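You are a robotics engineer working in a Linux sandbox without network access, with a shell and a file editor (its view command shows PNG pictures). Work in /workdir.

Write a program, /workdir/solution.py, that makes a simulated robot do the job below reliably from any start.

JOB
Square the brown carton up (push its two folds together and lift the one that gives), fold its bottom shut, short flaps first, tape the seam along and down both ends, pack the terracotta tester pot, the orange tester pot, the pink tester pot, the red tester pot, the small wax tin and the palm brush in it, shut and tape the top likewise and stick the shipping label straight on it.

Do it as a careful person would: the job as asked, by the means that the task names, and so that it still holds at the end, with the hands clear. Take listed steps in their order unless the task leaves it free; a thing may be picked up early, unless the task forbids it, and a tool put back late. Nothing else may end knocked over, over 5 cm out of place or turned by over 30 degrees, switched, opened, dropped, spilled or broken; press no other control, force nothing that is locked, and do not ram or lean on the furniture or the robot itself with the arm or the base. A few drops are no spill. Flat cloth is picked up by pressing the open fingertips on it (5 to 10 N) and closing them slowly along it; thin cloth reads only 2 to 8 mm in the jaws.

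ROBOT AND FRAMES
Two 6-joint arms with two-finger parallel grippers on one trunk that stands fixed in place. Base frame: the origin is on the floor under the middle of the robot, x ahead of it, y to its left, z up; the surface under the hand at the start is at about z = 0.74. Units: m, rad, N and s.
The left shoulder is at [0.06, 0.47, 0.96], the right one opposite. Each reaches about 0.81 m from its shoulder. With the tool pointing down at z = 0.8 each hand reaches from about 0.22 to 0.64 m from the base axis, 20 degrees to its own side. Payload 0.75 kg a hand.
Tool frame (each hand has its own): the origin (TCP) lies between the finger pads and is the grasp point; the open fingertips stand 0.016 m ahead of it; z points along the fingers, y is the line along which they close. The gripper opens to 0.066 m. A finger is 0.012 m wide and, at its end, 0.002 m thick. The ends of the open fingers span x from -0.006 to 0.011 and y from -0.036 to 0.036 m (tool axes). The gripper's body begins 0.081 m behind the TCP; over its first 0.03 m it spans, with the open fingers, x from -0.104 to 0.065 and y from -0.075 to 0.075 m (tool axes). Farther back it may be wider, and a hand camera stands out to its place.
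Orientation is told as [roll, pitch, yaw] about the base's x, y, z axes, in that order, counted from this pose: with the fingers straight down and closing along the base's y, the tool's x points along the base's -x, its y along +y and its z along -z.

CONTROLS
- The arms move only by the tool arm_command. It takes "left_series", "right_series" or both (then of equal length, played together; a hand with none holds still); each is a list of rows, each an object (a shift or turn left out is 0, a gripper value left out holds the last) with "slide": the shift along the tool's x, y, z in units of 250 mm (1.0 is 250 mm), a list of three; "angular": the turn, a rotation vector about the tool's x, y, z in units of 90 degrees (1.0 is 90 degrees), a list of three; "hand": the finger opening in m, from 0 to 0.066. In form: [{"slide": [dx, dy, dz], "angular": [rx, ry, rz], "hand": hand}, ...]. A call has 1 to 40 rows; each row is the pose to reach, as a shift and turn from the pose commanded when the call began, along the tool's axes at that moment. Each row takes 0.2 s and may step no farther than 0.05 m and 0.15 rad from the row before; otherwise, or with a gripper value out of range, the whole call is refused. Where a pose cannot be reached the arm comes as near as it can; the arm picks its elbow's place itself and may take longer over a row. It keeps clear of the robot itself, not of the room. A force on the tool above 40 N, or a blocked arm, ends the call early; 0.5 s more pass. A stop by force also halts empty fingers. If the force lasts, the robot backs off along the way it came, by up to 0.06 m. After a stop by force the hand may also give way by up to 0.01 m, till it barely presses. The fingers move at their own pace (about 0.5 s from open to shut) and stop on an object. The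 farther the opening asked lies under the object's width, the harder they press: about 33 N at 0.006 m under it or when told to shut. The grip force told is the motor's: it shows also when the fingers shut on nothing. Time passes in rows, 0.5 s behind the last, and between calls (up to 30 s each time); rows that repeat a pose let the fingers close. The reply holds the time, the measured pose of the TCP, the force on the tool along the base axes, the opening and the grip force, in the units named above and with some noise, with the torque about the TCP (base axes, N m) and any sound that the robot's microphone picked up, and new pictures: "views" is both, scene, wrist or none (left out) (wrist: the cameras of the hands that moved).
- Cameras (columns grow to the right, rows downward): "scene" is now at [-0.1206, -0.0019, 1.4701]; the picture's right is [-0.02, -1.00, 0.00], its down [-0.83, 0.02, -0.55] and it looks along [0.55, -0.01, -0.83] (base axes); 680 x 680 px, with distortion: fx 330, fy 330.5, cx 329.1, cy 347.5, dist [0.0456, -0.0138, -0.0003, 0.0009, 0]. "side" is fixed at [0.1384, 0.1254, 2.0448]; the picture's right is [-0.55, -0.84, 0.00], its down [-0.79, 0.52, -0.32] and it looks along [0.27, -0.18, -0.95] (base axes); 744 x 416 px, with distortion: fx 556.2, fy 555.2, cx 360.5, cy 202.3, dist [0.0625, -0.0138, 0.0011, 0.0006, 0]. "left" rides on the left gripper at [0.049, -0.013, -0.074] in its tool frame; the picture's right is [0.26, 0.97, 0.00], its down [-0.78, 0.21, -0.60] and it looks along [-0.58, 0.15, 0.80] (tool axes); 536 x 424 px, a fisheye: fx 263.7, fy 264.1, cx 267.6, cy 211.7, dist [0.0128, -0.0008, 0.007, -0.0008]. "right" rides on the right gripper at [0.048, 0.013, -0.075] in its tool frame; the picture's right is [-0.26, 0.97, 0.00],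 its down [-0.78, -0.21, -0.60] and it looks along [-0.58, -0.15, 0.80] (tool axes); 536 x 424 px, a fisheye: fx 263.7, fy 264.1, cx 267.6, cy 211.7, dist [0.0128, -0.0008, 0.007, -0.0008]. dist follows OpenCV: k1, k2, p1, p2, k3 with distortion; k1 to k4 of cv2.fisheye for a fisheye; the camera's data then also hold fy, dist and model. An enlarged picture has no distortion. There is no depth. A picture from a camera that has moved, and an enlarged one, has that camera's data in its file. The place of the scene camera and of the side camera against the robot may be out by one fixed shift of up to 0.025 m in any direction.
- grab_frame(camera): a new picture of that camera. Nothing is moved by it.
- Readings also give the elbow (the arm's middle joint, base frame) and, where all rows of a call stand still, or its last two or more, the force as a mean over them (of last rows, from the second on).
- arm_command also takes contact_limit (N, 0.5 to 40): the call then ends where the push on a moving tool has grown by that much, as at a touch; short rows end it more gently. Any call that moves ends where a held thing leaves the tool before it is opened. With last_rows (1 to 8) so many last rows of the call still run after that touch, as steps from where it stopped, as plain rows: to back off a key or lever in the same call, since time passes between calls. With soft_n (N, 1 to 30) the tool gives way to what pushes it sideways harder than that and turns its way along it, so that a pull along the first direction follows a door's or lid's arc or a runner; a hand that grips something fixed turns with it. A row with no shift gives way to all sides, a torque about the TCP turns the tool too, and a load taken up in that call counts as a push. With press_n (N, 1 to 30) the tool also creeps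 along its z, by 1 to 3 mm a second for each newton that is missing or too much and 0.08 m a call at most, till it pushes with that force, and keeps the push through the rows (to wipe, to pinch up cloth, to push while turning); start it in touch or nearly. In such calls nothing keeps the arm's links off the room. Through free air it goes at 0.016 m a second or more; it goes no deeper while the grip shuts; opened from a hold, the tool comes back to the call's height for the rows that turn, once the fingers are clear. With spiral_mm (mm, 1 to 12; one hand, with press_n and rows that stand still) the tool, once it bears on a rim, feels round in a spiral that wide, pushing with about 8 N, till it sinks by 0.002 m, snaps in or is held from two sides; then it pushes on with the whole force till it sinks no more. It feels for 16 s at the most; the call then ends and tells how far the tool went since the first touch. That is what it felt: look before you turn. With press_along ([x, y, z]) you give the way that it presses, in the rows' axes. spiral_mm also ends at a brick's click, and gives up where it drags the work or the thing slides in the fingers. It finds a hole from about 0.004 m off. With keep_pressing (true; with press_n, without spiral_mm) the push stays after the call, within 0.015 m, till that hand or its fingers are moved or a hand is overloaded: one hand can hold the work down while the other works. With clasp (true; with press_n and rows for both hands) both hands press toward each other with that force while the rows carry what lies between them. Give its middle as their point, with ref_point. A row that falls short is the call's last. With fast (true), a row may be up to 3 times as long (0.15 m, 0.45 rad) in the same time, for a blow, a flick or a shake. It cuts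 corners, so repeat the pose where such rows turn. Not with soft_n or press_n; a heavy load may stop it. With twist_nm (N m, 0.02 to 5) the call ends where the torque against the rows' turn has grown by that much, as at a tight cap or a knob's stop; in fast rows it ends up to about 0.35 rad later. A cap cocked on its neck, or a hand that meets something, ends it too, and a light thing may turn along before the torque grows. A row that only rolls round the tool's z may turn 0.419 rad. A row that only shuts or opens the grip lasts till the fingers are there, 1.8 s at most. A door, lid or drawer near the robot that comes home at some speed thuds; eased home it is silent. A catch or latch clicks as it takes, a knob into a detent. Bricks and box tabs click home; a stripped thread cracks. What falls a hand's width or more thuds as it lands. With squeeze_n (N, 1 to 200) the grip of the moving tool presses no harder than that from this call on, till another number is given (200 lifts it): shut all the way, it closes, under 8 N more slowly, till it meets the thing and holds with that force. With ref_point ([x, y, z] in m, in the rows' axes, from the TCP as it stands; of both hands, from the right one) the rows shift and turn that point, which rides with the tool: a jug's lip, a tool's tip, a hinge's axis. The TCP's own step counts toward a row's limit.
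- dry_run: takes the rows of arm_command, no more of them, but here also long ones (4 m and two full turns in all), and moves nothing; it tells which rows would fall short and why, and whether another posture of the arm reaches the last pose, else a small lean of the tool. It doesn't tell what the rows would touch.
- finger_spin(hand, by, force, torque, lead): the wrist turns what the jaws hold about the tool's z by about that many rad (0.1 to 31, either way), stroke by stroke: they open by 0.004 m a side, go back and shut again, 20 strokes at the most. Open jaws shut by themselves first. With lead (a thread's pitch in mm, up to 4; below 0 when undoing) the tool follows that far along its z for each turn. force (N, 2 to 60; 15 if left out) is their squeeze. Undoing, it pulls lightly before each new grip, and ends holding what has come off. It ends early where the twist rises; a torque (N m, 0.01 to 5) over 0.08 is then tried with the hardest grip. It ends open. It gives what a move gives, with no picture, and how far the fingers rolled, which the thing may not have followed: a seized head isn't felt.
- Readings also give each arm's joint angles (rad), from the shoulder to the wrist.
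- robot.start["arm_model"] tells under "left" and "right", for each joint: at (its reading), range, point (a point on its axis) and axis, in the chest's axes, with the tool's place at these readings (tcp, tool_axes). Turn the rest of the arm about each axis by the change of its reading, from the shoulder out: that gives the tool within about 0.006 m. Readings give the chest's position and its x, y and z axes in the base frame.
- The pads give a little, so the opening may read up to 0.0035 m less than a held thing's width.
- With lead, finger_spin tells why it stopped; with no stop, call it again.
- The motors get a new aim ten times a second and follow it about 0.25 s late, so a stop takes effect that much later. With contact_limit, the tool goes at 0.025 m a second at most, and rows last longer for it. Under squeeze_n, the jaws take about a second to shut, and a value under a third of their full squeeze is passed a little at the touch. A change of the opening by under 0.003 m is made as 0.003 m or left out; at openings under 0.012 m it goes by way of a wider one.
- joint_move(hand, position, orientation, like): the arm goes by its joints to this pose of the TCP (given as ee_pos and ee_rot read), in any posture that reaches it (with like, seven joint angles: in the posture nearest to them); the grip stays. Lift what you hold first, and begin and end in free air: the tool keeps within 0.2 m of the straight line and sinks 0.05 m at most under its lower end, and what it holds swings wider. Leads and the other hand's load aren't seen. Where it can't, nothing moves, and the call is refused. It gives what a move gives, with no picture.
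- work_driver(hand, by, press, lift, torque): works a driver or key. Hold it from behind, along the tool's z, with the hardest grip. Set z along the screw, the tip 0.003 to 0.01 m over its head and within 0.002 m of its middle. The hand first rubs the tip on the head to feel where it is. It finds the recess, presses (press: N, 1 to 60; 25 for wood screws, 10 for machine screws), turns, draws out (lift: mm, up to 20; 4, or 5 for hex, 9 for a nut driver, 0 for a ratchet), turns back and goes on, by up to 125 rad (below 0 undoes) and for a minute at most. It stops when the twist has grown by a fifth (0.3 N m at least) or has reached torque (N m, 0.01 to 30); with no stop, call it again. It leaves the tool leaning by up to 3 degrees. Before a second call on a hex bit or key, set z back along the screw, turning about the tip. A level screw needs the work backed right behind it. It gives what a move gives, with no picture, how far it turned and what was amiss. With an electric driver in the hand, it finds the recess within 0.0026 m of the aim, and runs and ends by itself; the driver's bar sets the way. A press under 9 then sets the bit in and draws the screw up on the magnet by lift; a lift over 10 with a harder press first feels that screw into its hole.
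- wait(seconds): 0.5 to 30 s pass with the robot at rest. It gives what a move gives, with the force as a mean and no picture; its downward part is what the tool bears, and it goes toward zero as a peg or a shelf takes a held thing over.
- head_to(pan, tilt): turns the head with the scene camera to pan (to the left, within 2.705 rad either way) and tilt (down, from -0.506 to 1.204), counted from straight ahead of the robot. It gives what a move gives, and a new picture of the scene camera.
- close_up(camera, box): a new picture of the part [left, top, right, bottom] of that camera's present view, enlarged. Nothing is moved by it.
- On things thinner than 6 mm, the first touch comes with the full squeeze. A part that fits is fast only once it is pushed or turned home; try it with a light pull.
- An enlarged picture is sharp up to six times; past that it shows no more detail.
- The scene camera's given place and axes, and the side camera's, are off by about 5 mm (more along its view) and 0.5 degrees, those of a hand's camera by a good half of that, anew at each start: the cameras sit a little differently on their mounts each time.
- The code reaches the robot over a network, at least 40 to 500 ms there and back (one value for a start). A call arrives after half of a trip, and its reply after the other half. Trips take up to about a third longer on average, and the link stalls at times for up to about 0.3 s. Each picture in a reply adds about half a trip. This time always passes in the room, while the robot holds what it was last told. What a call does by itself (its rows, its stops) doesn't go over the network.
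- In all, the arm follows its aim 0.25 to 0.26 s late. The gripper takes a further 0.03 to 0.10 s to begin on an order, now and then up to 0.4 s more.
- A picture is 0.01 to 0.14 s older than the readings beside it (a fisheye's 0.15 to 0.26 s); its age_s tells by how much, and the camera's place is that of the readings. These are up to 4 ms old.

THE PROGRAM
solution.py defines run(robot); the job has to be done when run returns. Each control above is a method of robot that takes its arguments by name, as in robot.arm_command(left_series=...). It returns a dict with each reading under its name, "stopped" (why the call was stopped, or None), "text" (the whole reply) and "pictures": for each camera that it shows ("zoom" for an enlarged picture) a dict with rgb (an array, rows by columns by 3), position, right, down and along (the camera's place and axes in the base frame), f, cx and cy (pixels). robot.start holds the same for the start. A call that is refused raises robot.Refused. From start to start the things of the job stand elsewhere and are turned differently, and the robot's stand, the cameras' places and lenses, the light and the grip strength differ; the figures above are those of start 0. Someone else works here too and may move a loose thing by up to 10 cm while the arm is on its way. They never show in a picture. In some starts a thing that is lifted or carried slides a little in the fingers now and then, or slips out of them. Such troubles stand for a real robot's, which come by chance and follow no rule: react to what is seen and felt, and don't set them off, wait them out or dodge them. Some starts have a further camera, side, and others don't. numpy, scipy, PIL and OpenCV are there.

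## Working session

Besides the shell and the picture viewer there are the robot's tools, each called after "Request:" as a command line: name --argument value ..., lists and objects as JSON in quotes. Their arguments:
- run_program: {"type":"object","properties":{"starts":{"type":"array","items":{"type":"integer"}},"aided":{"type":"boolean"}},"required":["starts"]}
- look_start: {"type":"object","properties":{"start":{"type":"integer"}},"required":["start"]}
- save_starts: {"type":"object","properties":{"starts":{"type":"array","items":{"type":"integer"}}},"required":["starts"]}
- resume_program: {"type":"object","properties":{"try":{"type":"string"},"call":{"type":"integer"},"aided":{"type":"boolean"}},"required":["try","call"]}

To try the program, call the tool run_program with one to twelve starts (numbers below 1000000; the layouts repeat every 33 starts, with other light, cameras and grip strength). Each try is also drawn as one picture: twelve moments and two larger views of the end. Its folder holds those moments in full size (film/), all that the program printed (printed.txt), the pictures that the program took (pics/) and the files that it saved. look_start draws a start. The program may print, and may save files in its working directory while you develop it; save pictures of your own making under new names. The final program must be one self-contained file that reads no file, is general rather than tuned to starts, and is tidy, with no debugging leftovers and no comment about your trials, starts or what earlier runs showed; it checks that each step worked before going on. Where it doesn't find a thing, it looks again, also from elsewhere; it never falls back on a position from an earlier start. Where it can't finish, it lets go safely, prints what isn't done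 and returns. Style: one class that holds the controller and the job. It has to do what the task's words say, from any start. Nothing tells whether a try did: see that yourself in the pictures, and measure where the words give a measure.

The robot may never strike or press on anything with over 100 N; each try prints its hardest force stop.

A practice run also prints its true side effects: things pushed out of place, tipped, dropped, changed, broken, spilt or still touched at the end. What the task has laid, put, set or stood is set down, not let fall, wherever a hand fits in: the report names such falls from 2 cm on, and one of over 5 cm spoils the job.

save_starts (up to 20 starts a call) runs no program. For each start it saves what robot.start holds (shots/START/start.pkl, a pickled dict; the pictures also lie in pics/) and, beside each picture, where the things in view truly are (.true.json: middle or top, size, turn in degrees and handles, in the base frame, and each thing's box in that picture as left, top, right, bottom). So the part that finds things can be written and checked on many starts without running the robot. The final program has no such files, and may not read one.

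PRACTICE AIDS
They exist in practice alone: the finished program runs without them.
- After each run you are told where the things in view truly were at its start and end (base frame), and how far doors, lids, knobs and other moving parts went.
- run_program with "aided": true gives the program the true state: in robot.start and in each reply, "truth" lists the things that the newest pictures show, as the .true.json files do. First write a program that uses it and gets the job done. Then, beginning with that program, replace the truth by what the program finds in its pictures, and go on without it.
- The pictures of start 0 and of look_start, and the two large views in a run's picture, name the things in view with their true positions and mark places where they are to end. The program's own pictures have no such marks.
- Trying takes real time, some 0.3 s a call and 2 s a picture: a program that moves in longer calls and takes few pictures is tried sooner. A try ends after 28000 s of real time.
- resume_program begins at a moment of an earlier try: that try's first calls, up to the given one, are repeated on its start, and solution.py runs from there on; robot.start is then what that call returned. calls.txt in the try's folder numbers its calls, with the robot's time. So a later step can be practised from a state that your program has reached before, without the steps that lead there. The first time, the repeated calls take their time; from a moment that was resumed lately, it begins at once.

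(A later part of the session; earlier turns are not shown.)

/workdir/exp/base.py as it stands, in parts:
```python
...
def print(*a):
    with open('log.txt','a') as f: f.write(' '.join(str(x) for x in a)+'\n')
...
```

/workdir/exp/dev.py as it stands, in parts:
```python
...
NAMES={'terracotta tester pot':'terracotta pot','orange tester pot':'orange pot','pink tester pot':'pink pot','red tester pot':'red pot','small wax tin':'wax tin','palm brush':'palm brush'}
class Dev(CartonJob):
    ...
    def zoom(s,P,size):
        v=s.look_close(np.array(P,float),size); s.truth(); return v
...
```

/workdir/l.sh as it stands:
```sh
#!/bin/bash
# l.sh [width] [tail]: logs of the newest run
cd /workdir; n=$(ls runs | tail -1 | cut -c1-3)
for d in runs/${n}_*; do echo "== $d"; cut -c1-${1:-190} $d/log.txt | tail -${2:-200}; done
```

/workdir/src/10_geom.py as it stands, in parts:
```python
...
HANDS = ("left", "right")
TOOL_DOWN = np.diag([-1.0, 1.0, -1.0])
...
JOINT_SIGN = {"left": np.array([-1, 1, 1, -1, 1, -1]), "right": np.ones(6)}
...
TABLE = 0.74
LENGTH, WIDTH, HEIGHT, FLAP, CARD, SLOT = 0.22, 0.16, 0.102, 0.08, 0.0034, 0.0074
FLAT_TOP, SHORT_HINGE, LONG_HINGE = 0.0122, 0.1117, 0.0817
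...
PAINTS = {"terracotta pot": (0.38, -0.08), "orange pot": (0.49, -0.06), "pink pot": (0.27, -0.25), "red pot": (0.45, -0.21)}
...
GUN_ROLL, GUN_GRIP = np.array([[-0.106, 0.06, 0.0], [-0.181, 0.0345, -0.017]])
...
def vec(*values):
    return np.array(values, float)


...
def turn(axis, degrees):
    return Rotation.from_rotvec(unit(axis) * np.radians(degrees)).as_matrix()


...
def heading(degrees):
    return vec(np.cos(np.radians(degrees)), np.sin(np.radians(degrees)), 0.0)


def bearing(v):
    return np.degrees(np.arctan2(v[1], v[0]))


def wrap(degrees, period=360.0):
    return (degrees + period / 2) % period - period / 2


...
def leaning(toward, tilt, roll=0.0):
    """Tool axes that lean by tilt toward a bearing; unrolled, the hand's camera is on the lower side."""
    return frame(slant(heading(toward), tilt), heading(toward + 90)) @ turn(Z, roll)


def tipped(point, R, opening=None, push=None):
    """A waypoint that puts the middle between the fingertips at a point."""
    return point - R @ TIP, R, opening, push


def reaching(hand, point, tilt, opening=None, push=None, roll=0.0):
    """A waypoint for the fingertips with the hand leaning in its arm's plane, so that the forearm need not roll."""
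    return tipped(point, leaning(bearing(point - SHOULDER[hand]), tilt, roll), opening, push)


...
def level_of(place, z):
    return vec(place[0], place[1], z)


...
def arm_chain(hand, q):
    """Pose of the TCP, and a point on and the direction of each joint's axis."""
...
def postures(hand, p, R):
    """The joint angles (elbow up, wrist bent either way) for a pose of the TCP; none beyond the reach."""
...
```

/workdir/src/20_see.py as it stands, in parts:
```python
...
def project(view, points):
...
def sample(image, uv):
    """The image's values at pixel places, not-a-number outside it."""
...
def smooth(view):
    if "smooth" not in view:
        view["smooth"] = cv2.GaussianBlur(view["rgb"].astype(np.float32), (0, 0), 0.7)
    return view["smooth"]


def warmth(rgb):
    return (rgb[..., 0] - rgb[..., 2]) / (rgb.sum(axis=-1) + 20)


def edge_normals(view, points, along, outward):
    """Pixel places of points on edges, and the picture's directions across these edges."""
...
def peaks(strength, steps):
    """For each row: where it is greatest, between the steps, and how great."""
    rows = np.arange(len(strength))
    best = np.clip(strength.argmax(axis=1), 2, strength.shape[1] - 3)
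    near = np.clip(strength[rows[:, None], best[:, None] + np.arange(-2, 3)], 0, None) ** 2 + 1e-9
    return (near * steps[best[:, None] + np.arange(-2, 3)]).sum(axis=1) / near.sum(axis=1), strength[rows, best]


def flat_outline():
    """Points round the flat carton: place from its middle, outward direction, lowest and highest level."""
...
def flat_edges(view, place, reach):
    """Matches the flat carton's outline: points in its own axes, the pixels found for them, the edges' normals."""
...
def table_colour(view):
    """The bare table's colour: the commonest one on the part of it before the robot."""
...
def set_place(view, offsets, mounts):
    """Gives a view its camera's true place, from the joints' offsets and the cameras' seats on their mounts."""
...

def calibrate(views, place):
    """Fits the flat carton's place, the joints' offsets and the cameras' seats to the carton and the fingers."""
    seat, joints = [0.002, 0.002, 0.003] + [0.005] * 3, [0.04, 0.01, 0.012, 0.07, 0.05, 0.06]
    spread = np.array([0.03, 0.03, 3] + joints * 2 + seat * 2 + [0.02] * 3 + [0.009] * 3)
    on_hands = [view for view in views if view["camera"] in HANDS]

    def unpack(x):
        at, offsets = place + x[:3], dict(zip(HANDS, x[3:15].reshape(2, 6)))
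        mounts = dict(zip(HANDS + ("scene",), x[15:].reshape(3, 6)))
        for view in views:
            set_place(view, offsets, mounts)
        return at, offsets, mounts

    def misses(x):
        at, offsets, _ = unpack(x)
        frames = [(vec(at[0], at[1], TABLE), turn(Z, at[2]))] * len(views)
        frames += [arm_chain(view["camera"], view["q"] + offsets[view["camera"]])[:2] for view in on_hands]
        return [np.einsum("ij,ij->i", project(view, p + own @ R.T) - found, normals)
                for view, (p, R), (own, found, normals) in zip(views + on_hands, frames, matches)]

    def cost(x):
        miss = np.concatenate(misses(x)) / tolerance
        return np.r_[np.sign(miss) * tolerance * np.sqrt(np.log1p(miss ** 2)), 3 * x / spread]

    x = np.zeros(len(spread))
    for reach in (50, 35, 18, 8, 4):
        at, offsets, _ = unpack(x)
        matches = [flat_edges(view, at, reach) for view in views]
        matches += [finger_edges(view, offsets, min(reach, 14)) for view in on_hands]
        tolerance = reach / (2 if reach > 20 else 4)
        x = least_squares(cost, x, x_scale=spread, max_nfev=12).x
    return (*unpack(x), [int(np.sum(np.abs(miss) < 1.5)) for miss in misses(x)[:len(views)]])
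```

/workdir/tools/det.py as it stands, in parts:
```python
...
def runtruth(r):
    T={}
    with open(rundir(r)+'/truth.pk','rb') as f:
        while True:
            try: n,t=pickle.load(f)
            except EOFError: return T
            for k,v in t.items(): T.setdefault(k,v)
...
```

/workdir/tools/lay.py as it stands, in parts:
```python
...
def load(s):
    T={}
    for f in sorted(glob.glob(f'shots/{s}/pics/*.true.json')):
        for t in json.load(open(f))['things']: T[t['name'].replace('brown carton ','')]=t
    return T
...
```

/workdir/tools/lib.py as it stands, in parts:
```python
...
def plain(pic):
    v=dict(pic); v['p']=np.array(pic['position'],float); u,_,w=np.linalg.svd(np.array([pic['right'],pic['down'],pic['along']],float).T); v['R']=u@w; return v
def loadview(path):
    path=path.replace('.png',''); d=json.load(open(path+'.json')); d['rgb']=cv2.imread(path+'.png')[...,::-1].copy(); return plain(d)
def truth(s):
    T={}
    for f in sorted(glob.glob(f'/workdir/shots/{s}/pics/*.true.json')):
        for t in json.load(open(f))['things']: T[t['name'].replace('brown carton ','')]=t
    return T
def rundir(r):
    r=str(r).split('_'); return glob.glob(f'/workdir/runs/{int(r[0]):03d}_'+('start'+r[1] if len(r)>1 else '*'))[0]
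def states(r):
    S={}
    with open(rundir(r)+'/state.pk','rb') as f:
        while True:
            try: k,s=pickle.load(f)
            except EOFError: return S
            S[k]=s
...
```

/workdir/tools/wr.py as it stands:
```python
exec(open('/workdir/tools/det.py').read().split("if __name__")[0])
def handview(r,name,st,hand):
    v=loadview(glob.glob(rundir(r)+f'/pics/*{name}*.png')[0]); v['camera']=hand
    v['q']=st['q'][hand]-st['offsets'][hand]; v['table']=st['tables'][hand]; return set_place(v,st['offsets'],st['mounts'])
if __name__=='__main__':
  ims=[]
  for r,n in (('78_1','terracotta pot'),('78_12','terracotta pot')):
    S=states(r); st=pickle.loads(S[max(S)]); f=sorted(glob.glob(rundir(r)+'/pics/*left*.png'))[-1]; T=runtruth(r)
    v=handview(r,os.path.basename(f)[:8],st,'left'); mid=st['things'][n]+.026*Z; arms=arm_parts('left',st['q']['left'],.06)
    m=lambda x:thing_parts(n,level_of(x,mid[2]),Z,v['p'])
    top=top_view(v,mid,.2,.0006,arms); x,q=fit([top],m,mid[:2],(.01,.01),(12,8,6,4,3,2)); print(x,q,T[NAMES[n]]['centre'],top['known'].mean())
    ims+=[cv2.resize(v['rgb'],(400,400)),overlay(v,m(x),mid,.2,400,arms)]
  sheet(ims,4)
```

Request:
run_program --starts '[1,4,8,2]' --aided true

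```text
start 1: the program ran to its end; ended at 329 s after 153 calls; force stops 0; side effects: none; picture: runs/079_start1/film.png
truly, at the start (base frame, m): brown carton middle [0.419, -0.204, 0.742], turned -86.0 degrees; terracotta tester pot middle [0.334, -0.029, 0.766], turned -31.0 degrees; brown carton inside top [0.374, -0.207, 0.823], turned -86.0 degrees; orange tester pot middle [0.353, 0.105, 0.766], turned -20.0 degrees; pink tester pot middle [0.303, 0.196, 0.766], turned -135.0 degrees; red tester pot middle [0.539, 0.071, 0.766], turned 92.0 degrees; small wax tin middle [0.429, 0.147, 0.754], turned 89.0 degrees; palm brush middle [0.451, -0.007, 0.771], turned -180.0 degrees; shipping label middle [0.631, 0.092, 0.815], turned -74.0 degrees; brown carton left bottom flap middle [0.33, -0.18, 0.748], turned to 0.0 degrees (shut 90.0, open 0.0); brown carton front bottom flap middle [0.328, -0.21, 0.742], turned to 0.0 degrees (shut 90.0, open 0.0); brown carton left wall middle [0.417, -0.174, 0.748], turned to 2.0 degrees (shut 90.0, open 0.0); brown carton back bottom flap middle [0.338, -0.37, 0.751], turned to 0.0 degrees (shut 90.0, open 0.0); brown carton left top flap middle [0.504, -0.168, 0.748], turned to 0.0 degrees (shut 90.0, open 0.0); brown carton front top flap middle [0.51, -0.198, 0.742], turned to 0.0 degrees (shut 90.0, open 0.0); brown carton back wall middle [0.43, -0.364, 0.751], turned to 178.0 degrees (shut 90.0, open 0.0)
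truly, at the end (base frame, m): brown carton middle [0.381, -0.159, 0.742], turned -77.0 degrees; terracotta tester pot middle [0.287, 0.051, 0.766], turned -18.0 degrees; brown carton inside top [0.337, -0.169, 0.823], turned -77.0 degrees; orange tester pot middle [0.353, 0.105, 0.766], turned -20.0 degrees; pink tester pot middle [0.303, 0.196, 0.766], turned -135.0 degrees; red tester pot middle [0.539, 0.071, 0.766], turned 92.0 degrees; small wax tin middle [0.429, 0.147, 0.754], turned 89.0 degrees; palm brush middle [0.41, 0.028, 0.771], turned 176.0 degrees; shipping label middle [0.631, 0.092, 0.815], turned -74.0 degrees; brown carton back bottom flap middle [0.326, -0.335, 0.751], turned to 0.0 degrees (shut 90.0, open 0.0); brown carton back wall middle [0.415, -0.315, 0.751], turned to 178.0 degrees (shut 90.0, open 0.0); spindle middle [0.365, -0.815, 0.808], turned -90.0 degrees; red tape gun middle [0.551, -0.587, 0.769], turned 28.0 degrees; brown carton back top flap middle [0.504, -0.295, 0.751], turned to 0.0 degrees (shut 90.0, open 0.0); spindle middle [0.365, -0.875, 0.808], turned -90.0 degrees; brown carton front bottom flap middle [0.291, -0.179, 0.742], turned to 0.0 degrees (shut 90.0, open 0.0)
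truly, parts that move: brown carton left bottom flap turns from 90 (shut) to 0 (open) degrees: 0 at the start, 0 to 0 on the way, 0 at the end; brown carton front bottom flap turns from 90 (shut) to 0 (open) degrees: 0 at the start, 0 to 0 on the way, 0 at the end; brown carton left wall turns from 90 (shut) to 0 (open) degrees: 2 at the start, 2 to 2 on the way, 2 at the end; brown carton back bottom flap turns from 90 (shut) to 0 (open) degrees: 0 at the start, 0 to 0 on the way, 0 at the end; brown carton left top flap turns from 90 (shut) to 0 (open) degrees: 0 at the start, 0 to 0 on the way, 0 at the end; brown carton front top flap turns from 90 (shut) to 0 (open) degrees: 0 at the start, 0 to 0 on the way, 0 at the end; brown carton back wall turns from 90 (shut) to 0 (open) degrees: 178 at the start, 178 to 178 on the way, 178 at the end; brown carton back top flap turns from 90 (shut) to 0 (open) degrees: 0 at the start, 0 to 0 on the way, 0 at the end

start 4: the program ran to its end; ended at 265 s after 109 calls; force stops 0; side effects: none; picture: runs/079_start4/film.png
truly, at the start (base frame, m): terracotta tester pot middle [0.456, 0.105, 0.766], turned -129.0 degrees; brown carton inside top [0.481, -0.133, 0.823], turned -130.0 degrees; orange tester pot middle [0.364, 0.097, 0.766], turned 123.0 degrees; pink tester pot middle [0.471, 0.18, 0.766], turned 92.0 degrees; red tester pot middle [0.384, 0.18, 0.766], turned 179.0 degrees; small wax tin middle [0.573, 0.18, 0.754], turned 83.0 degrees; palm brush middle [0.558, 0.081, 0.771], turned -86.0 degrees; shipping label middle [0.672, 0.127, 0.815], turned -72.0 degrees; brown carton back bottom flap middle [0.343, -0.226, 0.751], turned to 0.0 degrees (shut 90.0, open 0.0);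 brown carton right bottom flap middle [0.327, -0.252, 0.745], turned to -0.0 degrees (shut 90.0, open 0.0); brown carton front bottom flap middle [0.445, -0.103, 0.742], turned to 0.0 degrees (shut 90.0, open 0.0); brown carton left bottom flap middle [0.467, -0.082, 0.748], turned to 0.0 degrees (shut 90.0, open 0.0); brown carton back wall middle [0.414, -0.285, 0.751], turned to 178.0 degrees (shut 90.0, open 0.0); brown carton left wall middle [0.535, -0.138, 0.748], turned to 2.0 degrees (shut 90.0, open 0.0); brown carton back top flap middle [0.484, -0.343, 0.751], turned to 0.0 degrees (shut 90.0, open 0.0); brown carton front top flap middle [0.586, -0.22, 0.742], turned to 0.0 degrees (shut 90.0, open 0.0)
truly, at the end (base frame, m): brown carton middle [0.39, -0.129, 0.742], turned -80.0 degrees; terracotta tester pot middle [0.456, 0.105, 0.766], turned -129.0 degrees; brown carton inside top [0.347, -0.137, 0.823], turned -80.0 degrees; orange tester pot middle [0.364, 0.097, 0.766], turned 123.0 degrees; pink tester pot middle [0.471, 0.18, 0.766], turned 92.0 degrees; red tester pot middle [0.384, 0.18, 0.766], turned 179.0 degrees; small wax tin middle [0.573, 0.18, 0.754], turned 83.0 degrees; palm brush middle [0.558, 0.081, 0.771], turned -86.0 degrees; shipping label middle [0.672, 0.127, 0.815], turned -72.0 degrees; brown carton right bottom flap middle [0.339, -0.332, 0.745], turned to -0.0 degrees (shut 90.0, open 0.0); brown carton back bottom flap middle [0.33, -0.303, 0.751], turned to 0.0 degrees (shut 90.0, open 0.0); spindle middle [0.415, -0.765, 0.808], turned -90.0 degrees; red tape gun middle [0.545, -0.519, 0.769], turned 7.0 degrees; brown carton back wall middle [0.419, -0.286, 0.751], turned to 178.0 degrees (shut 90.0, open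 0.0); spindle middle [0.415, -0.825, 0.808], turned -90.0 degrees; brown carton back top flap middle [0.509, -0.27, 0.751], turned to 0.0 degrees (shut 90.0, open 0.0)
truly, parts that move: brown carton back bottom flap turns from 90 (shut) to 0 (open) degrees: 0 at the start, 0 to 0 on the way, 0 at the end; brown carton right bottom flap turns from 90 (shut) to 0 (open) degrees: -0 at the start, -0 to -0 on the way, -0 at the end; brown carton front bottom flap turns from 90 (shut) to 0 (open) degrees: 0 at the start, 0 to 0 on the way, 0 at the end; brown carton left bottom flap turns from 90 (shut) to 0 (open) degrees: 0 at the start, 0 to 0 on the way, 0 at the end; brown carton back wall turns from 90 (shut) to 0 (open) degrees: 178 at the start, 178 to 178 on the way, 178 at the end; brown carton left wall turns from 90 (shut) to 0 (open) degrees: 2 at the start, 2 to 2 on the way, 2 at the end; brown carton back top flap turns from 90 (shut) to 0 (open) degrees: 0 at the start, 0 to 0 on the way, 0 at the end; brown carton front top flap turns from 90 (shut) to 0 (open) degrees: 0 at the start, 0 to 0 on the way, 0 at the end

start 8: the program ran to its end; ended at 352 s after 174 calls; force stops 0; side effects: kit carton back bottom is still touched; kit carton front bottom is still touched; picture: runs/079_start8/film.png
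truly, at the start (base frame, m): brown carton middle [0.423, -0.178, 0.742], turned -87.0 degrees; terracotta tester pot middle [0.357, -0.014, 0.766], turned -96.0 degrees; brown carton inside top [0.379, -0.18, 0.823], turned -87.0 degrees; orange tester pot middle [0.559, 0.05, 0.766], turned -17.0 degrees; pink tester pot middle [0.353, 0.068, 0.766], turned 140.0 degrees; red tester pot middle [0.44, -0.002, 0.766], turned -51.0 degrees; small wax tin middle [0.604, -0.041, 0.754], turned 137.0 degrees; palm brush middle [0.394, 0.152, 0.771], turned -111.0 degrees; shipping label middle [0.662, 0.103, 0.815], turned -77.0 degrees; brown carton left bottom flap middle [0.334, -0.153, 0.748], turned to 0.0 degrees (shut 90.0, open 0.0); brown carton front bottom flap middle [0.332, -0.183, 0.742], turned to 0.0 degrees (shut 90.0, open 0.0); brown carton left wall middle [0.421, -0.148, 0.748], turned to 2.0 degrees (shut 90.0, open 0.0); brown carton back bottom flap middle [0.342, -0.343, 0.751], turned to 0.0 degrees (shut 90.0, open 0.0); brown carton left top flap middle [0.509, -0.143, 0.748], turned to 0.0 degrees (shut 90.0, open 0.0); brown carton back wall middle [0.433, -0.337, 0.751], turned to 178.0 degrees (shut 90.0, open 0.0); brown carton front top flap middle [0.514, -0.172, 0.742], turned to 0.0 degrees (shut 90.0, open 0.0)
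truly, at the end (base frame, m): brown carton middle [0.31, -0.545, 0.782], turned -98.0 degrees; terracotta tester pot middle [0.516, 0.144, 0.766], turned -73.0 degrees; orange tester pot middle [0.559, 0.05, 0.766], turned -17.0 degrees; pink tester pot middle [0.511, -0.614, 0.766], turned 61.0 degrees; red tester pot middle [0.615, -0.137, 0.766], turned -70.0 degrees; small wax tin middle [0.604, -0.041, 0.754], turned 137.0 degrees; palm brush middle [0.394, 0.152, 0.771], turned -111.0 degrees; shipping label middle [0.662, 0.103, 0.815], turned -77.0 degrees; brown carton back wall middle [0.281, -0.476, 0.928], turned to 81.7 degrees (shut 90.0, open 0.0); brown carton back top flap middle [0.37, -0.482, 0.948], turned to 0.0 degrees (shut 90.0, open 0.0); brown carton back bottom flap middle [0.193, -0.469, 0.907], turned to -0.0 degrees (shut 90.0, open 0.0); brown carton right wall middle [0.281, -0.617, 0.885], turned to 98.3 degrees (shut 90.0, open 0.0); brown carton right top flap middle [0.366, -0.623, 0.905], turned to 0.0 degrees (shut 90.0, open 0.0); brown carton right bottom flap middle [0.196, -0.611, 0.866], turned to 0.0 degrees (shut 90.0, open 0.0); brown carton left wall middle [0.31, -0.404, 0.825], turned to 98.3 degrees (shut 90.0, open 0.0); brown carton left top flap middle [0.395, -0.41, 0.844], turned to -0.0 degrees (shut 90.0, open 0.0)
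truly, parts that move: brown carton left bottom flap turns from 90 (shut) to 0 (open) degrees: 0 at the start, -0.9 to 0 on the way, -0.7 at the end; brown carton front bottom flap turns from 90 (shut) to 0 (open) degrees: 0 at the start, 0 to 0.5 on the way, 0.5 at the end; brown carton left wall turns from 90 (shut) to 0 (open) degrees: 2 at the start, 2 to 135 on the way, 98.3 at the end; brown carton back bottom flap turns from 90 (shut) to 0 (open) degrees: 0 at the start, 0 to 0 on the way, -0 at the end; brown carton left top flap turns from 90 (shut) to 0 (open) degrees: 0 at the start, 0 to 0 on the way, -0 at the end; brown carton back wall turns from 90 (shut) to 0 (open) degrees: 178 at the start, 45 to 178 on the way, 81.7 at the end; brown carton front top flap turns from 90 (shut) to 0 (open) degrees: 0 at the start, 0 to 1 on the way, 1 at the end; brown carton back top flap turns from 90 (shut) to 0 (open) degrees: 0 at the start, 0 to 0 on the way, 0 at the end

start 2: the program ran to its end; ended at 169 s after 99 calls; force stops 0; side effects: none; picture: runs/079_start2/film.png
truly, at the start (base frame, m): brown carton middle [0.39, -0.278, 0.742], turned -8.0 degrees; terracotta tester pot middle [0.316, -0.032, 0.766], turned -95.0 degrees; brown carton inside top [0.384, -0.322, 0.823], turned -8.0 degrees; orange tester pot middle [0.465, 0.098, 0.766], turned 41.0 degrees; pink tester pot middle [0.394, -0.043, 0.766], turned -125.0 degrees; red tester pot middle [0.314, 0.066, 0.766], turned 125.0 degrees; small wax tin middle [0.59, 0.079, 0.754], turned 3.0 degrees; palm brush middle [0.473, -0.083, 0.771], turned 91.0 degrees; shipping label middle [0.571, -0.049, 0.815], turned -100.0 degrees; brown carton left bottom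 flap middle [0.348, -0.36, 0.748], turned to 0.0 degrees (shut 90.0, open 0.0); brown carton left wall middle [0.36, -0.274, 0.748], turned to 2.0 degrees (shut 90.0, open 0.0); brown carton front bottom flap middle [0.377, -0.368, 0.742], turned to 0.0 degrees (shut 90.0, open 0.0); brown carton left top flap middle [0.373, -0.187, 0.748], turned to 0.0 degrees (shut 90.0, open 0.0); brown carton front top flap middle [0.403, -0.187, 0.742], turned to 0.0 degrees (shut 90.0, open 0.0); brown carton back bottom flap middle [0.536, -0.39, 0.751], turned to 0.0 degrees (shut 90.0, open 0.0); brown carton back wall middle [0.549, -0.3, 0.751], turned to 178.0 degrees (shut 90.0, open 0.0)
truly, at the end (base frame, m): brown carton middle [0.39, -0.278, 0.742], turned -8.0 degrees; terracotta tester pot middle [0.316, -0.032, 0.766], turned -95.0 degrees; brown carton inside top [0.384, -0.322, 0.823], turned -8.0 degrees; orange tester pot middle [0.465, 0.098, 0.766], turned 41.0 degrees; pink tester pot middle [0.405, -0.107, 0.766], turned -125.0 degrees; red tester pot middle [0.314, 0.066, 0.766], turned 125.0 degrees; small wax tin middle [0.59, 0.079, 0.754], turned 3.0 degrees; palm brush middle [0.419, 0.024, 0.771], turned 82.0 degrees; shipping label middle [0.571, -0.049, 0.815], turned -100.0 degrees; brown carton left top flap middle [0.373, -0.187, 0.748], turned to 0.0 degrees (shut 90.0, open 0.0); brown carton front top flap middle [0.403, -0.187, 0.742], turned to 0.0 degrees (shut 90.0, open 0.0); label feeder middle [0.597, -0.053, 0.777], turned -100.0 degrees; brown carton left wall middle [0.36, -0.274, 0.748], turned to 2.0 degrees (shut 90.0, open 0.0); brown carton back top flap middle [0.561, -0.209, 0.751], turned to 0.0 degrees (shut 90.0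, open 0.0); brown carton back wall middle [0.549, -0.3, 0.751], turned to 178.0 degrees (shut 90.0, open 0.0); brown carton left bottom flap middle [0.348, -0.36, 0.748], turned to 0.0 degrees (shut 90.0, open 0.0)
truly, parts that move: brown carton left bottom flap turns from 90 (shut) to 0 (open) degrees: 0 at the start, 0 to 0 on the way, 0 at the end; brown carton left wall turns from 90 (shut) to 0 (open) degrees: 2 at the start, 2 to 2 on the way, 2 at the end; brown carton front bottom flap turns from 90 (shut) to 0 (open) degrees: 0 at the start, 0 to 0 on the way, 0 at the end; brown carton left top flap turns from 90 (shut) to 0 (open) degrees: 0 at the start, 0 to 0 on the way, 0 at the end; brown carton front top flap turns from 90 (shut) to 0 (open) degrees: 0 at the start, 0 to 0 on the way, 0 at the end; brown carton back bottom flap turns from 90 (shut) to 0 (open) degrees: 0 at the start, 0 to 0 on the way, 0 at the end; brown carton back wall turns from 90 (shut) to 0 (open) degrees: 178 at the start, 178 to 178 on the way, 178 at the end; brown carton back top flap turns from 90 (shut) to 0 (open) degrees: 0 at the start, 0 to 0 on the way, 0 at the end
```

```bash
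cd /workdir && ./l.sh 210
```

```text
== runs/079_start1
#2 t=2 real=1 > survey
  #8 flat [  0.435  -0.294 -85.59 ] err 10 -11 0.4
  #52 flat [  0.435  -0.294 -85.596] err 10 -11 0.4
  cal [123, 159, 169, 160, 148, 140, 161, 145, 148, 156, 110, 132, 102] [2 1] 0.3 mount [ -9   7 -11  -2  -1  -6]
  #55 gun [ 0.529 -0.617 28.186] err 8 6 0.2
  #58 label [ 0.627  0.091 17.48 ] err -4 -1 1.5
#58 t=120 real=93 > make_room
  #59 flat [  0.427  -0.283 -85.19 ] err 2 0 0.8
  #67 things red[537,71]e[-2,0] ter[334,-30]e[0,-1] ora[352,103]e[-1,-2] pin[301,192]e[-2,-4] wax[427,145]e[-2,-2] pal[449,-8]e[-2,-1]
#69 t=120 real=106 > pick left terracotta pot 0.09
#80 t=157 real=118 > put left terracotta pot [0.29 0.05 0.74] 0.09
#92 t=175 real=134 > pick left palm brush 0.09
#103 t=193 real=147 > put left palm brush [0.41 0.03 0.74] 0.09
  #114 flat [  0.427  -0.283 -85.191] err 2 1 0.8
#114 t=211 real=164 > drag_flat [  0.399  -0.236 -72.   ]
  #122 flat [  0.408  -0.248 -82.419] err 2 0 0.7
#122 t=237 real=184 > drag_flat [  0.399  -0.236 -72.   ]
  #130 flat [  0.403  -0.24  -79.417] err 2 0 1.4
#130 t=261 real=200 > drag_flat [  0.399  -0.236 -72.   ]
  #138 flat [  0.401  -0.238 -78.362] err 2 1 1.2
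#138 t=284 real=217 > drag_flat [  0.399  -0.236 -72.   ]
  #146 flat [  0.399  -0.237 -77.173] err 1 0 1.3
#146 t=306 real=234 > drag_flat [  0.399  -0.236 -72.   ]
#153 !! make_room: the flat carton didn't follow the hand
line 1489, in run line 1523, in script line 1136, in make_room RuntimeError: the flat carton didn't follow the hand
end #153 t=329 real=249
== runs/079_start2
#2 t=2 real=1 > survey
  #8 flat [ 0.453 -0.298 -8.258] err -16 -9 -0.2
  #50 flat [ 0.453 -0.298 -8.246] err -16 -9 -0.2
  cal [131, 108, 106, 120, 98, 94, 129, 96, 149, 93, 102, 159, 102] [12  4] 0.4 mount [-14 -18   8   0  -6  -6]
  #53 gun [  0.425  -0.616 -10.769] err 19 6 0.2
  #56 label [  0.578  -0.045 -10.477] err 7 4 -0.5
#56 t=105 real=85 > make_room
  #57 flat [ 0.481 -0.285 -7.821] err 12 5 0.2
  #65 things red[322,67]e[8,1] ora[472,100]e[7,2] ter[326,-31]e[10,1] pin[403,-41]e[9,2] wax[294,127]e[-296,48] pal[481,-80]e[8,3]
#67 t=105 real=96 > pick left palm brush 0.09
#78 t=136 real=109 > put left palm brush [0.43 0.03 0.74] 0.09
#90 t=153 real=127 > pick left pink pot 0.09
#99 !! pick: the fingers missed the pink pot
#99 !! make_room: the fingers missed the pink pot
line 1489, in run line 1523, in script line 1130, in make_room line 1085, in shift_thing line 1050, in pick RuntimeError: the fingers missed the pink pot
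end #99 t=169 real=137
== runs/079_start4
#2 t=2 real=1 > survey
  #8 flat [   0.449   -0.214 -129.783] err -15 9 -0.1
  #53 flat [   0.448   -0.214 -129.773] err -15 9 -0.0
  cal [118, 95, 147, 89, 84, 109, 103, 146, 93, 136, 86, 88, 123] [-3 -2] -0.0 mount [  5 -12  15  -2   3  -7]
  #56 gun [ 0.505 -0.539  7.294] err 0 3 0.3
  #59 label [ 0.666  0.123 18.895] err -6 -4 0.9
#59 t=132 real=97 > make_room
  #60 flat [   0.461   -0.224 -129.361] err -3 -2 0.4
  #68 things ter[453,102]e[-3,-3] pin[467,177]e[-4,-3] ora[361,94]e[-3,-3] red[381,176]e[-3,-4] wax[226,-431]e[-347,-611] pal[552,78]e[-6,-3]
  #69 flat [   0.461   -0.224 -129.345] err -3 -2 0.4
#69 t=132 real=108 > drag_flat [  0.399  -0.206 -72.   ]
  #78 flat [  0.409  -0.215 -99.827] err -4 -1 0.6
#78 t=175 real=132 > drag_flat [  0.399  -0.206 -72.   ]
  #86 flat [  0.404  -0.211 -90.508] err -5 0 0.1
#86 t=199 real=150 > drag_flat [  0.399  -0.206 -72.   ]
  #94 flat [  0.402  -0.21  -86.839] err -6 0 -0.8
#94 t=222 real=167 > drag_flat [  0.399  -0.206 -72.   ]
  #102 flat [  0.402  -0.209 -81.503] err -4 -1 -0.1
#102 t=244 real=184 > drag_flat [  0.399  -0.206 -72.   ]
#109 !! make_room: the flat carton didn't follow the hand
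line 1489, in run line 1523, in script line 1136, in make_room RuntimeError: the flat carton didn't follow the hand
end #109 t=265 real=198
== runs/079_start8
#2 t=2 real=1 > survey
  #8 flat [  0.427  -0.234 -85.525] err -1 24 1.0
  #52 flat [  0.427  -0.234 -85.512] err -1 23 1.1
  cal [116, 139, 139, 125, 153, 130, 135, 126, 132, 142, 159, 135, 148] [-1  5] 0.2 mount [ 16   1 -10   1   5  -8]
  #55 gun [ 0.449 -0.529 11.34 ] err 3 8 0.3
  #58 label [ 0.654  0.105 13.189] err -8 2 0.2
#58 t=118 real=92 > make_room
  #59 flat [  0.425  -0.254 -85.119] err -3 4 1.4
  #67 things ora[554,53]e[-5,3] pin[350,70]e[-3,2] red[437,1]e[-3,3] ter[355,-11]e[-2,3] wax[599,-38]e[-5,3] pal[390,154]e[-4,2]
#69 t=118 real=102 > pick left terracotta pot 0.09
#80 t=146 real=113 > put left terracotta pot [0.51 0.15 0.74] 0.09
#92 t=161 real=127 > pick right red pot 0.09
#103 t=178 real=138 > put right red pot [ 0.61 -0.13  0.74] 0.09
#115 t=196 real=154 > pick right pink pot 0.09
#126 t=213 real=167 > put right pink pot [ 0.51 -0.61  0.74] 0.09
  #137 flat [  0.425  -0.254 -85.156] err -3 4 1.4
#137 t=233 real=184 > drag_flat [  0.399  -0.116 -72.   ]
  #145 flat [  0.409  -0.123 -76.872] err -3 5 0.5
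#145 t=256 real=203 > drag_flat [  0.399  -0.116 -72.   ]
  #153 flat [  0.403  -0.12  -74.858] err -3 4 0.7
#153 t=276 real=219 > open_carton 0.009
  #174 box [ 0.331 -0.532  0.823] -95.4 q 0.78 skew -16.5 [24  0  0 -4] err 22 21 -36 2.4 n5
  @174 brown carton [0.31, -0.545, 0.782] y-98.0 t20 | Bb=-0 Bt=0 Bw=82 Ft=1 Lb=-1 Lt=-0 Lw=98
#174 t=351 real=307 > stand_up [ 0.331 -0.532  0.823] [-0.094 -0.996  0.   ] [ 0.395 -0.19   0.871] [ 0.515 -0.857  0.   ]
#174 !! stand_up: the right hand can't reach [ 0.159 -0.52   1.005]
line 1489, in run line 1525, in script line 1229, in stand_up line 794, in swing RuntimeError: the right hand can't reach [ 0.159 -0.52   1.005]
end #174 t=351 real=307
```

```bash
cd /workdir && cat > tools/cal.py <<'E'
exec(open('/workdir/tools/det.py').read().split("if __name__")[0])
def surveyviews(r):
    d=rundir(r); s=int(d.split('start')[1]); st=pickle.load(open(f'/workdir/shots/{s}/start.pkl','rb')); V=[]
    z=sorted(glob.glob(d+'/pics/*zoom.png')); v=loadview(z[0]); v.update(camera='scene',q=None); V.append(v)
    for h in HANDS:
        p0,R0=arm_chain(h,np.delete(st[h+'_joint angles'],2)*JOINT_SIGN[h])[:2]; c=plain(st['pictures'][h])
        p0,R0=vec(*st[h+'_ee_pos']),Rotation.from_euler('xyz',st[h+'_ee_rot']).as_matrix()@TOOL_DOWN
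        mR=R0.T@c['R']; mp=R0.T@(c['p']-p0)
        for f in [f for f in sorted(glob.glob(d+f'/pics/*_{h}.png')) if z[0]<f<z[1]]:
            v=loadview(f); R=v['R']@mR.T; v.update(camera=h,q=postures(h,v['p']-R@mp,R)[0]); V.append(v)
    return V
def trueflat(T):
    t=T['inside']; c=vec(*t['top'][:2],.74)+0.045*heading(t['yaw']+90)
    if 'brown carton' in T: c=vec(*T['brown carton']['centre'][:2],.74)
    yaw=t['yaw']; ax=[v['axis'] for k,v in T.items() if k.endswith('wall')]
    yaw=yaw+wrap(bearing(ax[0])+90-yaw,180); return vec(*(c+.08*heading(yaw))[:2],yaw)
if __name__=='__main__':
  for r in ('79_1','79_2','79_4','79_8','78_12'):
    V=surveyviews(r); T=runtruth(r); t=trueflat(T); S=states(r); st=pickle.loads(S[9]); t0=time.time()
    at,off,mo,cnt=calibrate(V,st['flat']); print(r,len(V),np.round((at-t)*[1000,1000,1],1),cnt,'%.0fs'%(time.time()-t0))
    print('   off',np.round(off['left']*1000),np.round(off['right']*1000)); print('   mo',*[np.round(m*1000) for m in mo.values()])
    rows=flat_outline(); res={}
    for v in V:
        own,found,n=flat_edges(v,at,4); P=level_of(at,TABLE)+own@turn(Z,at[2]).T
        miss=np.einsum('ij,ij->i',found-project(v,P),n)
        for o,m,p,nn in zip(own,miss,P,n):
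            side=('L' if o[0]<0 else 'R')+('fold' if abs(o[1])<.05 else 'flapend') if abs(o[1])<.125 else ('far' if o[1]>0 else 'near')+('L' if o[0]<-.03 else 'R')
            out=turn(Z,at[2])@(vec(np.sign(o[0]),0,0) if abs(o[1])<.125 else vec(0,np.sign(o[1]),0)); g=(project(v,p+.001*out)-project(v,p))@nn
            res.setdefault(side+('_f' if (v['p']-p)@out>0 else ''),[]).append(m/g)
    print('   ',' '.join('%s %.1f(%d)'%(k,np.median(x),len(x)) for k,x in sorted(res.items())))
E
python3 tools/cal.py; python3 -c "
import json;T=json.load(open('shots/1/pics/000_scene.true.json'))['things']
for t in T:
    if 'carton' in t['name']: print({k:v for k,v in t.items() if k in('name','centre','size','pivot','axis','yaw')})" | cut -c1-200 | head -14
```

```text
79_1 13 [2.3 0.3 0.4] [123, 159, 171, 160, 145, 140, 161, 145, 127, 156, 113, 128, 104] 4s
   off [ 14.  -1.  -2. -37.   2.   7.] [ 11.   3.   2. -17. -27.  65.]
   mo [ 2. -4.  6. -4. -3. -6.] [ -1.   1.   2. -12.  -1.   4.] [ -8.   7. -11.  -2.  -2.  -7.]
    Lflapend 0.1(80) Lflapend_f -0.1(111) Lfold -0.1(36) Lfold_f 0.0(93) Rflapend 0.0(269) Rfold -1.5(175) farL 0.6(246) farR -0.0(419) nearL 0.0(182) nearR 0.1(311)
79_2 13 [11.   3.7  0.4] [131, 107, 106, 120, 98, 93, 129, 98, 149, 71, 102, 158, 102] 4s
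   off [  5.   6.  -9.  -0. -30. -45.] [ 24.  14. -14. -37. -58.  -8.]
   mo [ 0. -2. -2. -6.  4.  3.] [-1. -2. -2.  4.  7.  3.] [-14. -18.   8.   0.  -6.  -6.]
    Lflapend -0.0(132) Lflapend_f 0.0(93) Lfold -0.7(85) Lfold_f 0.5(62) Rflapend 0.0(242) Rfold 0.1(171) farL 4.3(89) farR 0.1(132) nearL 1.0(228) nearR -0.2(356)
79_4 13 [-3.1 -1.9 -0.1] [118, 95, 145, 89, 85, 111, 103, 145, 92, 136, 86, 88, 115] 4s
   off [-10.   5.  -7.   6.  -3.   6.] [-11.   0.   3.  25.   9.  14.]
   mo [ 1. -0.  3. -3. -2. -6.] [3. 3. 0. 3. 3. 8.] [  5. -12.  15.  -2.   3.  -6.]
    Lflapend 0.0(192) Lflapend_f 1.1(11) Lfold -0.9(153) Lfold_f 0.7(15) Rflapend 0.0(147) Rflapend_f 0.0(54) Rfold -0.1(98) Rfold_f 0.1(48) farL 1.1(252) farR -0.1(378) nearL 1.0(94) nearR 0.7(145)
79_8 13 [-2.5  5.   0.3] [116, 139, 138, 124, 153, 130, 135, 126, 130, 142, 158, 134, 148] 4s
   off [-13.   4.   3.  47.  12.  35.] [-3.  5. -6. 35. 10.  2.]
   mo [-1.  1. -2. -4.  3. -0.] [-1. -0. -2. -6.  3.  2.] [ 16.   1. -10.   1.   4.  -9.]
    Lflapend 0.0(78) Lflapend_f -0.0(157) Lfold 0.1(46) Lfold_f 0.0(115) Rflapend 0.0(129) Rflapend_f -0.0(13) Rfold -0.2(142) Rfold_f 0.5(7) farL 0.1(246) farR 0.0(427) nearL 0.1(205) nearR 0.1(343)
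78_12 13 [1.4 3.2 0.6] [131, 156, 96, 95, 148, 92, 155, 155, 156, 93, 88, 154, 171] 3s
   off [ 16.   3.  -6. -23.  25.  -7.] [  3.   4.  -1.  18. -25.  31.]
   mo [ 0. -1. -0. -7.  5. -1.] [ 1. -1. -6. -6.  4.  0.] [ -4.   8. -17.  -0.  -2. -12.]
    Lflapend -0.1(75) Lflapend_f -0.0(138) Lfold -0.2(45) Lfold_f 0.1(107) Rflapend 0.1(239) Rflapend_f 1.7(15) Rfold -0.8(167) Rfold_f 2.0(15) farL 0.5(202) farR 0.0(329) nearL 0.5(173) nearR 0.0(281)
{'name': 'brown carton', 'centre': [0.419, -0.204, 0.742], 'size': [0.22, 0.101, 0.004], 'yaw': -86.0}
{'name': 'brown carton inside', 'size': [0.208, 0.148], 'yaw': -86.0}
{'name': 'brown carton left bottom flap', 'centre': [0.33, -0.18, 0.748], 'axis': [0.07, -1.0, 0.03], 'pivot': [0.37, -0.177, 0.748]}
{'name': 'brown carton front bottom flap', 'centre': [0.328, -0.21, 0.742], 'axis': [-0.07, 1.0, 0.0], 'pivot': [0.368, -0.208, 0.742]}
{'name': 'brown carton left wall', 'centre': [0.417, -0.174, 0.748], 'axis': [-1.0, -0.07, 0.0], 'pivot': [0.422, -0.254, 0.749]}
{'name': 'brown carton back bottom flap', 'centre': [0.338, -0.37, 0.751], 'axis': [0.07, -1.0, 0.0], 'pivot': [0.379, -0.367, 0.751]}
{'name': 'brown carton left top flap', 'centre': [0.504, -0.168, 0.748], 'axis': [-0.07, 1.0, -0.03], 'pivot': [0.464, -0.171, 0.748]}
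{'name': 'brown carton front top flap', 'centre': [0.51, -0.198, 0.742], 'axis': [0.07, -1.0, 0.0], 'pivot': [0.469, -0.201, 0.742]}
{'name': 'brown carton back wall', 'centre': [0.43, -0.364, 0.751], 'axis': [-1.0, -0.07, 0.0], 'pivot': [0.437, -0.474, 0.749]}
```

```bash
cd /workdir && cat > tools/cal2.py <<'E'
exec(open('/workdir/tools/cal.py').read().split("if __name__")[0])
G=dict(lin=1,rim=.131,short=.127,half=.19,slot=.0037,folds=1,facing=1)
def flat_outline():
    half,rows=G['half'],[]
    for side in (-1,1):
        for d in np.arange(-0.178,0.184,0.006):
            if not -0.04<d<-0.02:
                a=(d,side*G['rim'],CARD if d<0 else FLAT_TOP); b=(d,side*G['short'],2*CARD+0.035*(d+0.19)) if d<0 else a
                rows.append((*a,*b,0,side,np.nan))
        for w in np.arange(-0.12,0.121,0.006):
            if abs(abs(w)-HEIGHT/2)>0.007 and (G['folds'] or abs(w)>.05):
                d=side*(half-G['slot']*(abs(w)>HEIGHT/2)); top=FLAT_TOP if side>0 else 2*CARD
                rows.append((d,w,top,d,w,top,side,0,top-2*CARD if G['facing'] else np.nan))
    return np.array(rows)
def flat_edges(view, place, reach):
    rows, axes = flat_outline(), turn(Z, place[2])
    middle = vec(place[0], place[1], TABLE); out=np.c_[rows[:,6:8],np.zeros(len(rows))]; outward=out@axes.T
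    eye=(view['p']-middle)@axes; a,b=rows[:,:3],rows[:,3:6]
    def reachout(P): return np.einsum('ij,ij->i',P-eye,out)/(eye[2]-P[:,2])
    own=np.where((reachout(b)>reachout(a))[:,None],b,a); facing=reachout(own)<0
    own[facing,2]=rows[facing,8]; sharp=np.isfinite(own[:,2]); own[~sharp,2]=a[~sharp,2]
    uv, normals = edge_normals(view, middle + own @ axes.T, np.cross(Z, outward), outward)
    steps = np.arange(-reach - 2, reach + 2.01, 0.5)
    colours = sample(smooth(view), uv[:, None] + steps[None, :, None] * normals[:, None])
    warm, light = warmth(colours), colours.sum(axis=-1)
    if G['lin']:
        tone=colours/view.setdefault('tab',table_colour(view)); warm=(tone[...,0]-tone[...,2])/3.5
        if G['lin']==2: warm=(tone[...,0]**2.2-tone[...,2]**2.2)/8
    fall = np.nan_to_num(warm[:, :-4] - warm[:, 4:], nan=-1)
    fall[~(light[:, 4:] > 0.4 * light[:, :-4])] = -1
    across, strength = peaks(fall, steps[2:-2])
    good = (strength > 0.04) & (sharp | (reach > 12))
    return own[good], (uv + across[:, None] * normals)[good], normals[good]
D={}
for r in ('79_1','79_2','79_4','79_8','78_12'):
    T=runtruth(r); S=states(r); D[r]=(surveyviews(r),T,pickle.loads(S[9])['flat'],pickle.loads(S[max(S)]))
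def test(show=False,**k):
    old=dict(G); G.update(k); E=[]; out=[]
    for r,(V,T,guess,last) in D.items():
        at,off,mo,cnt=calibrate(V,guess); e=(at-trueflat(T))*[1000,1000,1]
        v=set_place(dict(last['lens']),last['offsets'],last['mounts']); w=set_place(dict(last['lens']),off,mo)
        def moved(P):
            d=w['R']@v['R'].T@(P-v['p']); return w['p']+d*(P[2]-w['p'][2])/d[2]
        g=T['red tape gun']; tg=(vec(*g['centre'])+turn(Z,g['yaw'])@(vec(.1385,-.0525,0)+GUN_GRIP))[:2]
        eg=(moved(level_of(last['gun'],.78))[:2]-tg)*1000
        ep=np.mean([moved(level_of(pickle.loads(states(r)[69])['things'][n],.785))[:2]-T[NAMES[n]]['centre'][:2] for n in PAINTS],axis=0)*1000
        E.append(np.r_[e,ep,eg]); out.append(np.round(e,1).tolist())
        if show: print(r,np.round(E[-1],1),sum(cnt),np.round(off['left']*1000),np.round(off['right']*1000))
    E=np.array(E); print(k,'mean',np.round(E.mean(0),1),'sd',np.round(E.std(0),1),flush=True); G.update(old)
if __name__=='__main__':
    test(lin=0); test(True,lin=1); test(lin=2); test(folds=0); test(facing=0)
E
python3 tools/cal2.py
```

```text
Traceback (most recent call last):
  File "/workdir/tools/cal2.py", line 1, in <module>
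    exec(open('/workdir/tools/cal.py').read().split("if __name__")[0])
    ~~~~^^^^^^^^^^^^^^^^^^^^^^^^^^^^^^^^^^^^^^^^^^^^^^^^^^^^^^^^^^^^^^
  File "<string>", line 1
    exec(open('/workdir/tools/det.py').read().split("
                                                    ^
SyntaxError: unterminated string literal (detected at line 1)
```

```bash
cd /workdir && cat >> tools/lib.py <<'E'
def runtruth(r):
    T={}
    with open(rundir(r)+'/truth.pk','rb') as f:
        while True:
            try: n,t=pickle.load(f)
            except EOFError: return T
            for k,v in t.items(): T.setdefault(k,v)
def truths(r):
    T={}
    with open(rundir(r)+'/truth.pk','rb') as f:
        while True:
            try: n,t=pickle.load(f)
            except EOFError: return T
            T[n]=t
NAMES={'terracotta pot':'terracotta tester pot','orange pot':'orange tester pot','pink pot':'pink tester pot','red pot':'red tester pot','wax tin':'small wax tin','palm brush':'palm brush'}
E
sed -n '2,/^if __name__/p' tools/cal.py | head -n -1 >> tools/lib.py
sed -i "1s/.*/exec(open('\/workdir\/tools\/lib.py').read())/" tools/cal2.py tools/det2.py tools/wr.py; python3 tools/cal2.py
```

```text
{'lin': 0} mean [1.7 2.4 0.3 0.  0.2 6.9 6. ] sd [5.1 2.7 0.3 4.  2.8 6.9 1.9]
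79_1 [ 3.1  0.2  0.3  0.2 -0.8  8.2  5. ] 1850 [ 14.  -4.   1. -37.   1.  11.] [  9.  -1.   3. -17. -27.  66.]
79_2 [12.2  3.2  0.4  7.5  4.8 17.5  2.3] 1550 [  6.   5.  -9.   0. -30. -49.] [ 22.   9. -12. -36. -60. -13.]
79_4 [-2.  -2.5 -0.4  0.  -3.9 -1.4  1.1] 1544 [-9.  6. -9.  7. -4. 14.] [-14.  -7.   7.  25.   8.  17.]
79_8 [-1.1  4.5  0.1 -1.9  3.3  3.   6.9] 1812 [-12.   2.   5.  47.  11.  39.] [-4.  3. -6. 35.  9.  2.]
78_12 [ 2.4  3.6  0.6 -0.4  3.   9.4  5.5] 1710 [ 17.  -1.  -1. -23.  24.  -8.] [  3.   3.  -3.  18. -24.  36.]
{'lin': 1} mean [2.9 1.8 0.2 1.1 1.3 7.3 4.2] sd [5.  2.6 0.3 3.3 3.2 6.4 2.1]
{'lin': 2} mean [4.  0.8 0.1 2.3 1.4 7.9 2.3] sd [4.9 2.9 0.4 3.6 3.6 6.3 1.9]
{'folds': 0} mean [3.  1.8 0.2 0.6 1.9 7.2 3.9] sd [5.  2.6 0.3 3.3 3.6 6.4 2.2]
{'facing': 0} mean [ 2.6  2.2  0.3  2.  -1.6  7.7  5.3] sd [5.3 2.9 0.3 4.3 4.  8.1 6. ]
```

```bash
cd /workdir && cat > tools/cal3.py <<'E'
exec(open('/workdir/tools/cal2.py').read().replace("if __name__=='__main__'","if 0"))
import inspect
src=open('/workdir/src/20_see.py').read(); src=src[src.index('def calibrate'):]
src=src.replace('def calibrate(views, place)','def cal(views, place, sp=(0.03,0.03,3), w=3)').replace('[0.03, 0.03, 3]','list(sp)').replace('3 * x / spread','w * x / spread')
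src=src.replace("x = least_squares(cost, x, x_scale=spread, max_nfev=12).x","S = least_squares(cost, x, x_scale=spread, max_nfev=12); x=S.x").replace("return (*unpack(x), [","return (S,np.concatenate(misses(x)),*unpack(x), [")
exec(src)
for r,(V,T,guess,last) in D.items():
    t=trueflat(T); R=[]
    for pl,sp in ((guess,(.03,.03,3)),(t,(1e-5,1e-5,1e-3))):
        S,miss,at,off,mo,cnt=cal(V,pl,sp); C=np.linalg.inv(S.jac.T@S.jac); R.append((off,mo))
        print(r,np.round((at-t)*[1000,1000,1],1),'sd',np.round(np.sqrt(np.diag(C))[:3]*[1000,1000,1],1),'cost %.0f n %d mad %.2f'%(S.cost,len(miss),np.median(abs(miss))),np.round(off['left']*1000).astype(int),np.round(off['right']*1000).astype(int))
    out=[]
    for h,w in (('left',reaching('left',vec(.35,-.08,.92),65)),('left',reaching('left',vec(.4,.1,.78),15)),('right',tipped(vec(.43,-.25,.92),leaning(-60,0))),('right',tipped(vec(.45,-.38,.75),leaning(108,25,90)))):
        q=postures(h,*w[:2])[0]; d=arm_chain(h,q+R[0][0][h]-R[1][0][h])[0]-w[0]
        v=set_place(dict(last['lens']),*R[1]); u=set_place(dict(last['lens']),*R[0]); ray=u['R']@v['R'].T@(w[0]-v['p']); s=u['p']+ray*(w[0][2]-u['p'][2])/ray[2]-w[0]
        out.append(np.round((d-s)*1000).astype(int))
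    print('     arm-scene',*out)
E
python3 tools/cal3.py
```

```text
79_1 [3.1 0.2 0.3] sd [0.2 0.3 0.1] cost 310 n 2370 mad 0.28 [ 14  -4   1 -37   1  11] [  9  -1   3 -17 -27  66]
79_1 [0. 0. 0.] sd [0. 0. 0.] cost 398 n 2371 mad 0.39 [ 11  -7   5 -37   1  13] [ 11  -2   8 -15 -27  70]
     arm-scene [0 0 0] [1 0 0] [-1 -1  1] [-2 -1  0]
79_2 [12.2  3.2  0.4] sd [0.3 0.5 0.1] cost 260 n 2038 mad 0.32 [  6   5  -9   0 -30 -49] [ 22   9 -12 -36 -60 -13]
79_2 [ 0.  0. -0.] sd [0. 0. 0.] cost 622 n 2008 mad 0.40 [ -8  -3   2   1 -31 -54] [ 27   2  12 -35 -63  -4]
     arm-scene [-2 -1  0] [-3 -1 -1] [-6 -2  4] [-5 -5  2]
79_4 [-2.  -2.5 -0.4] sd [0.3 0.4 0.1] cost 284 n 2052 mad 0.38 [-9  6 -9  7 -4 14] [-14  -7   7  25   8  17]
79_4 [-0. -0. -0.] sd [0. 0. 0.] cost 325 n 2053 mad 0.36 [-6  3 -6  7 -4 11] [-10  -6   3  24   8  16]
     arm-scene [-1  0  0] [-1  0  0] [ 2  0 -1] [2 1 0]
79_8 [-1.1  4.5  0.1] sd [0.2 0.3 0.1] cost 313 n 2325 mad 0.35 [-12   2   5  47  11  39] [-4  3 -6 35  9  2]
79_8 [ 0.  0. -0.] sd [0. 0. 0.] cost 411 n 2326 mad 0.41 [-14  11  -9  47  11  41] [-15   2  -3  36  10  -6]
     arm-scene [ 1 -1 -1] [ 0 -1  0] [-1  0  1] [1 0 0]
78_12 [2.4 3.6 0.6] sd [0.2 0.3 0.1] cost 298 n 2209 mad 0.35 [ 17  -1  -1 -23  24  -8] [  3   3  -3  18 -24  36]
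78_12 [0. 0. 0.] sd [0. 0. 0.] cost 442 n 2204 mad 0.42 [ 12   4  -9 -23  25  -3] [ -2   4   1  20 -23  39]
     arm-scene [ 2 -1  0] [2 0 0] [-2 -2  2] [-2 -2  1]
```

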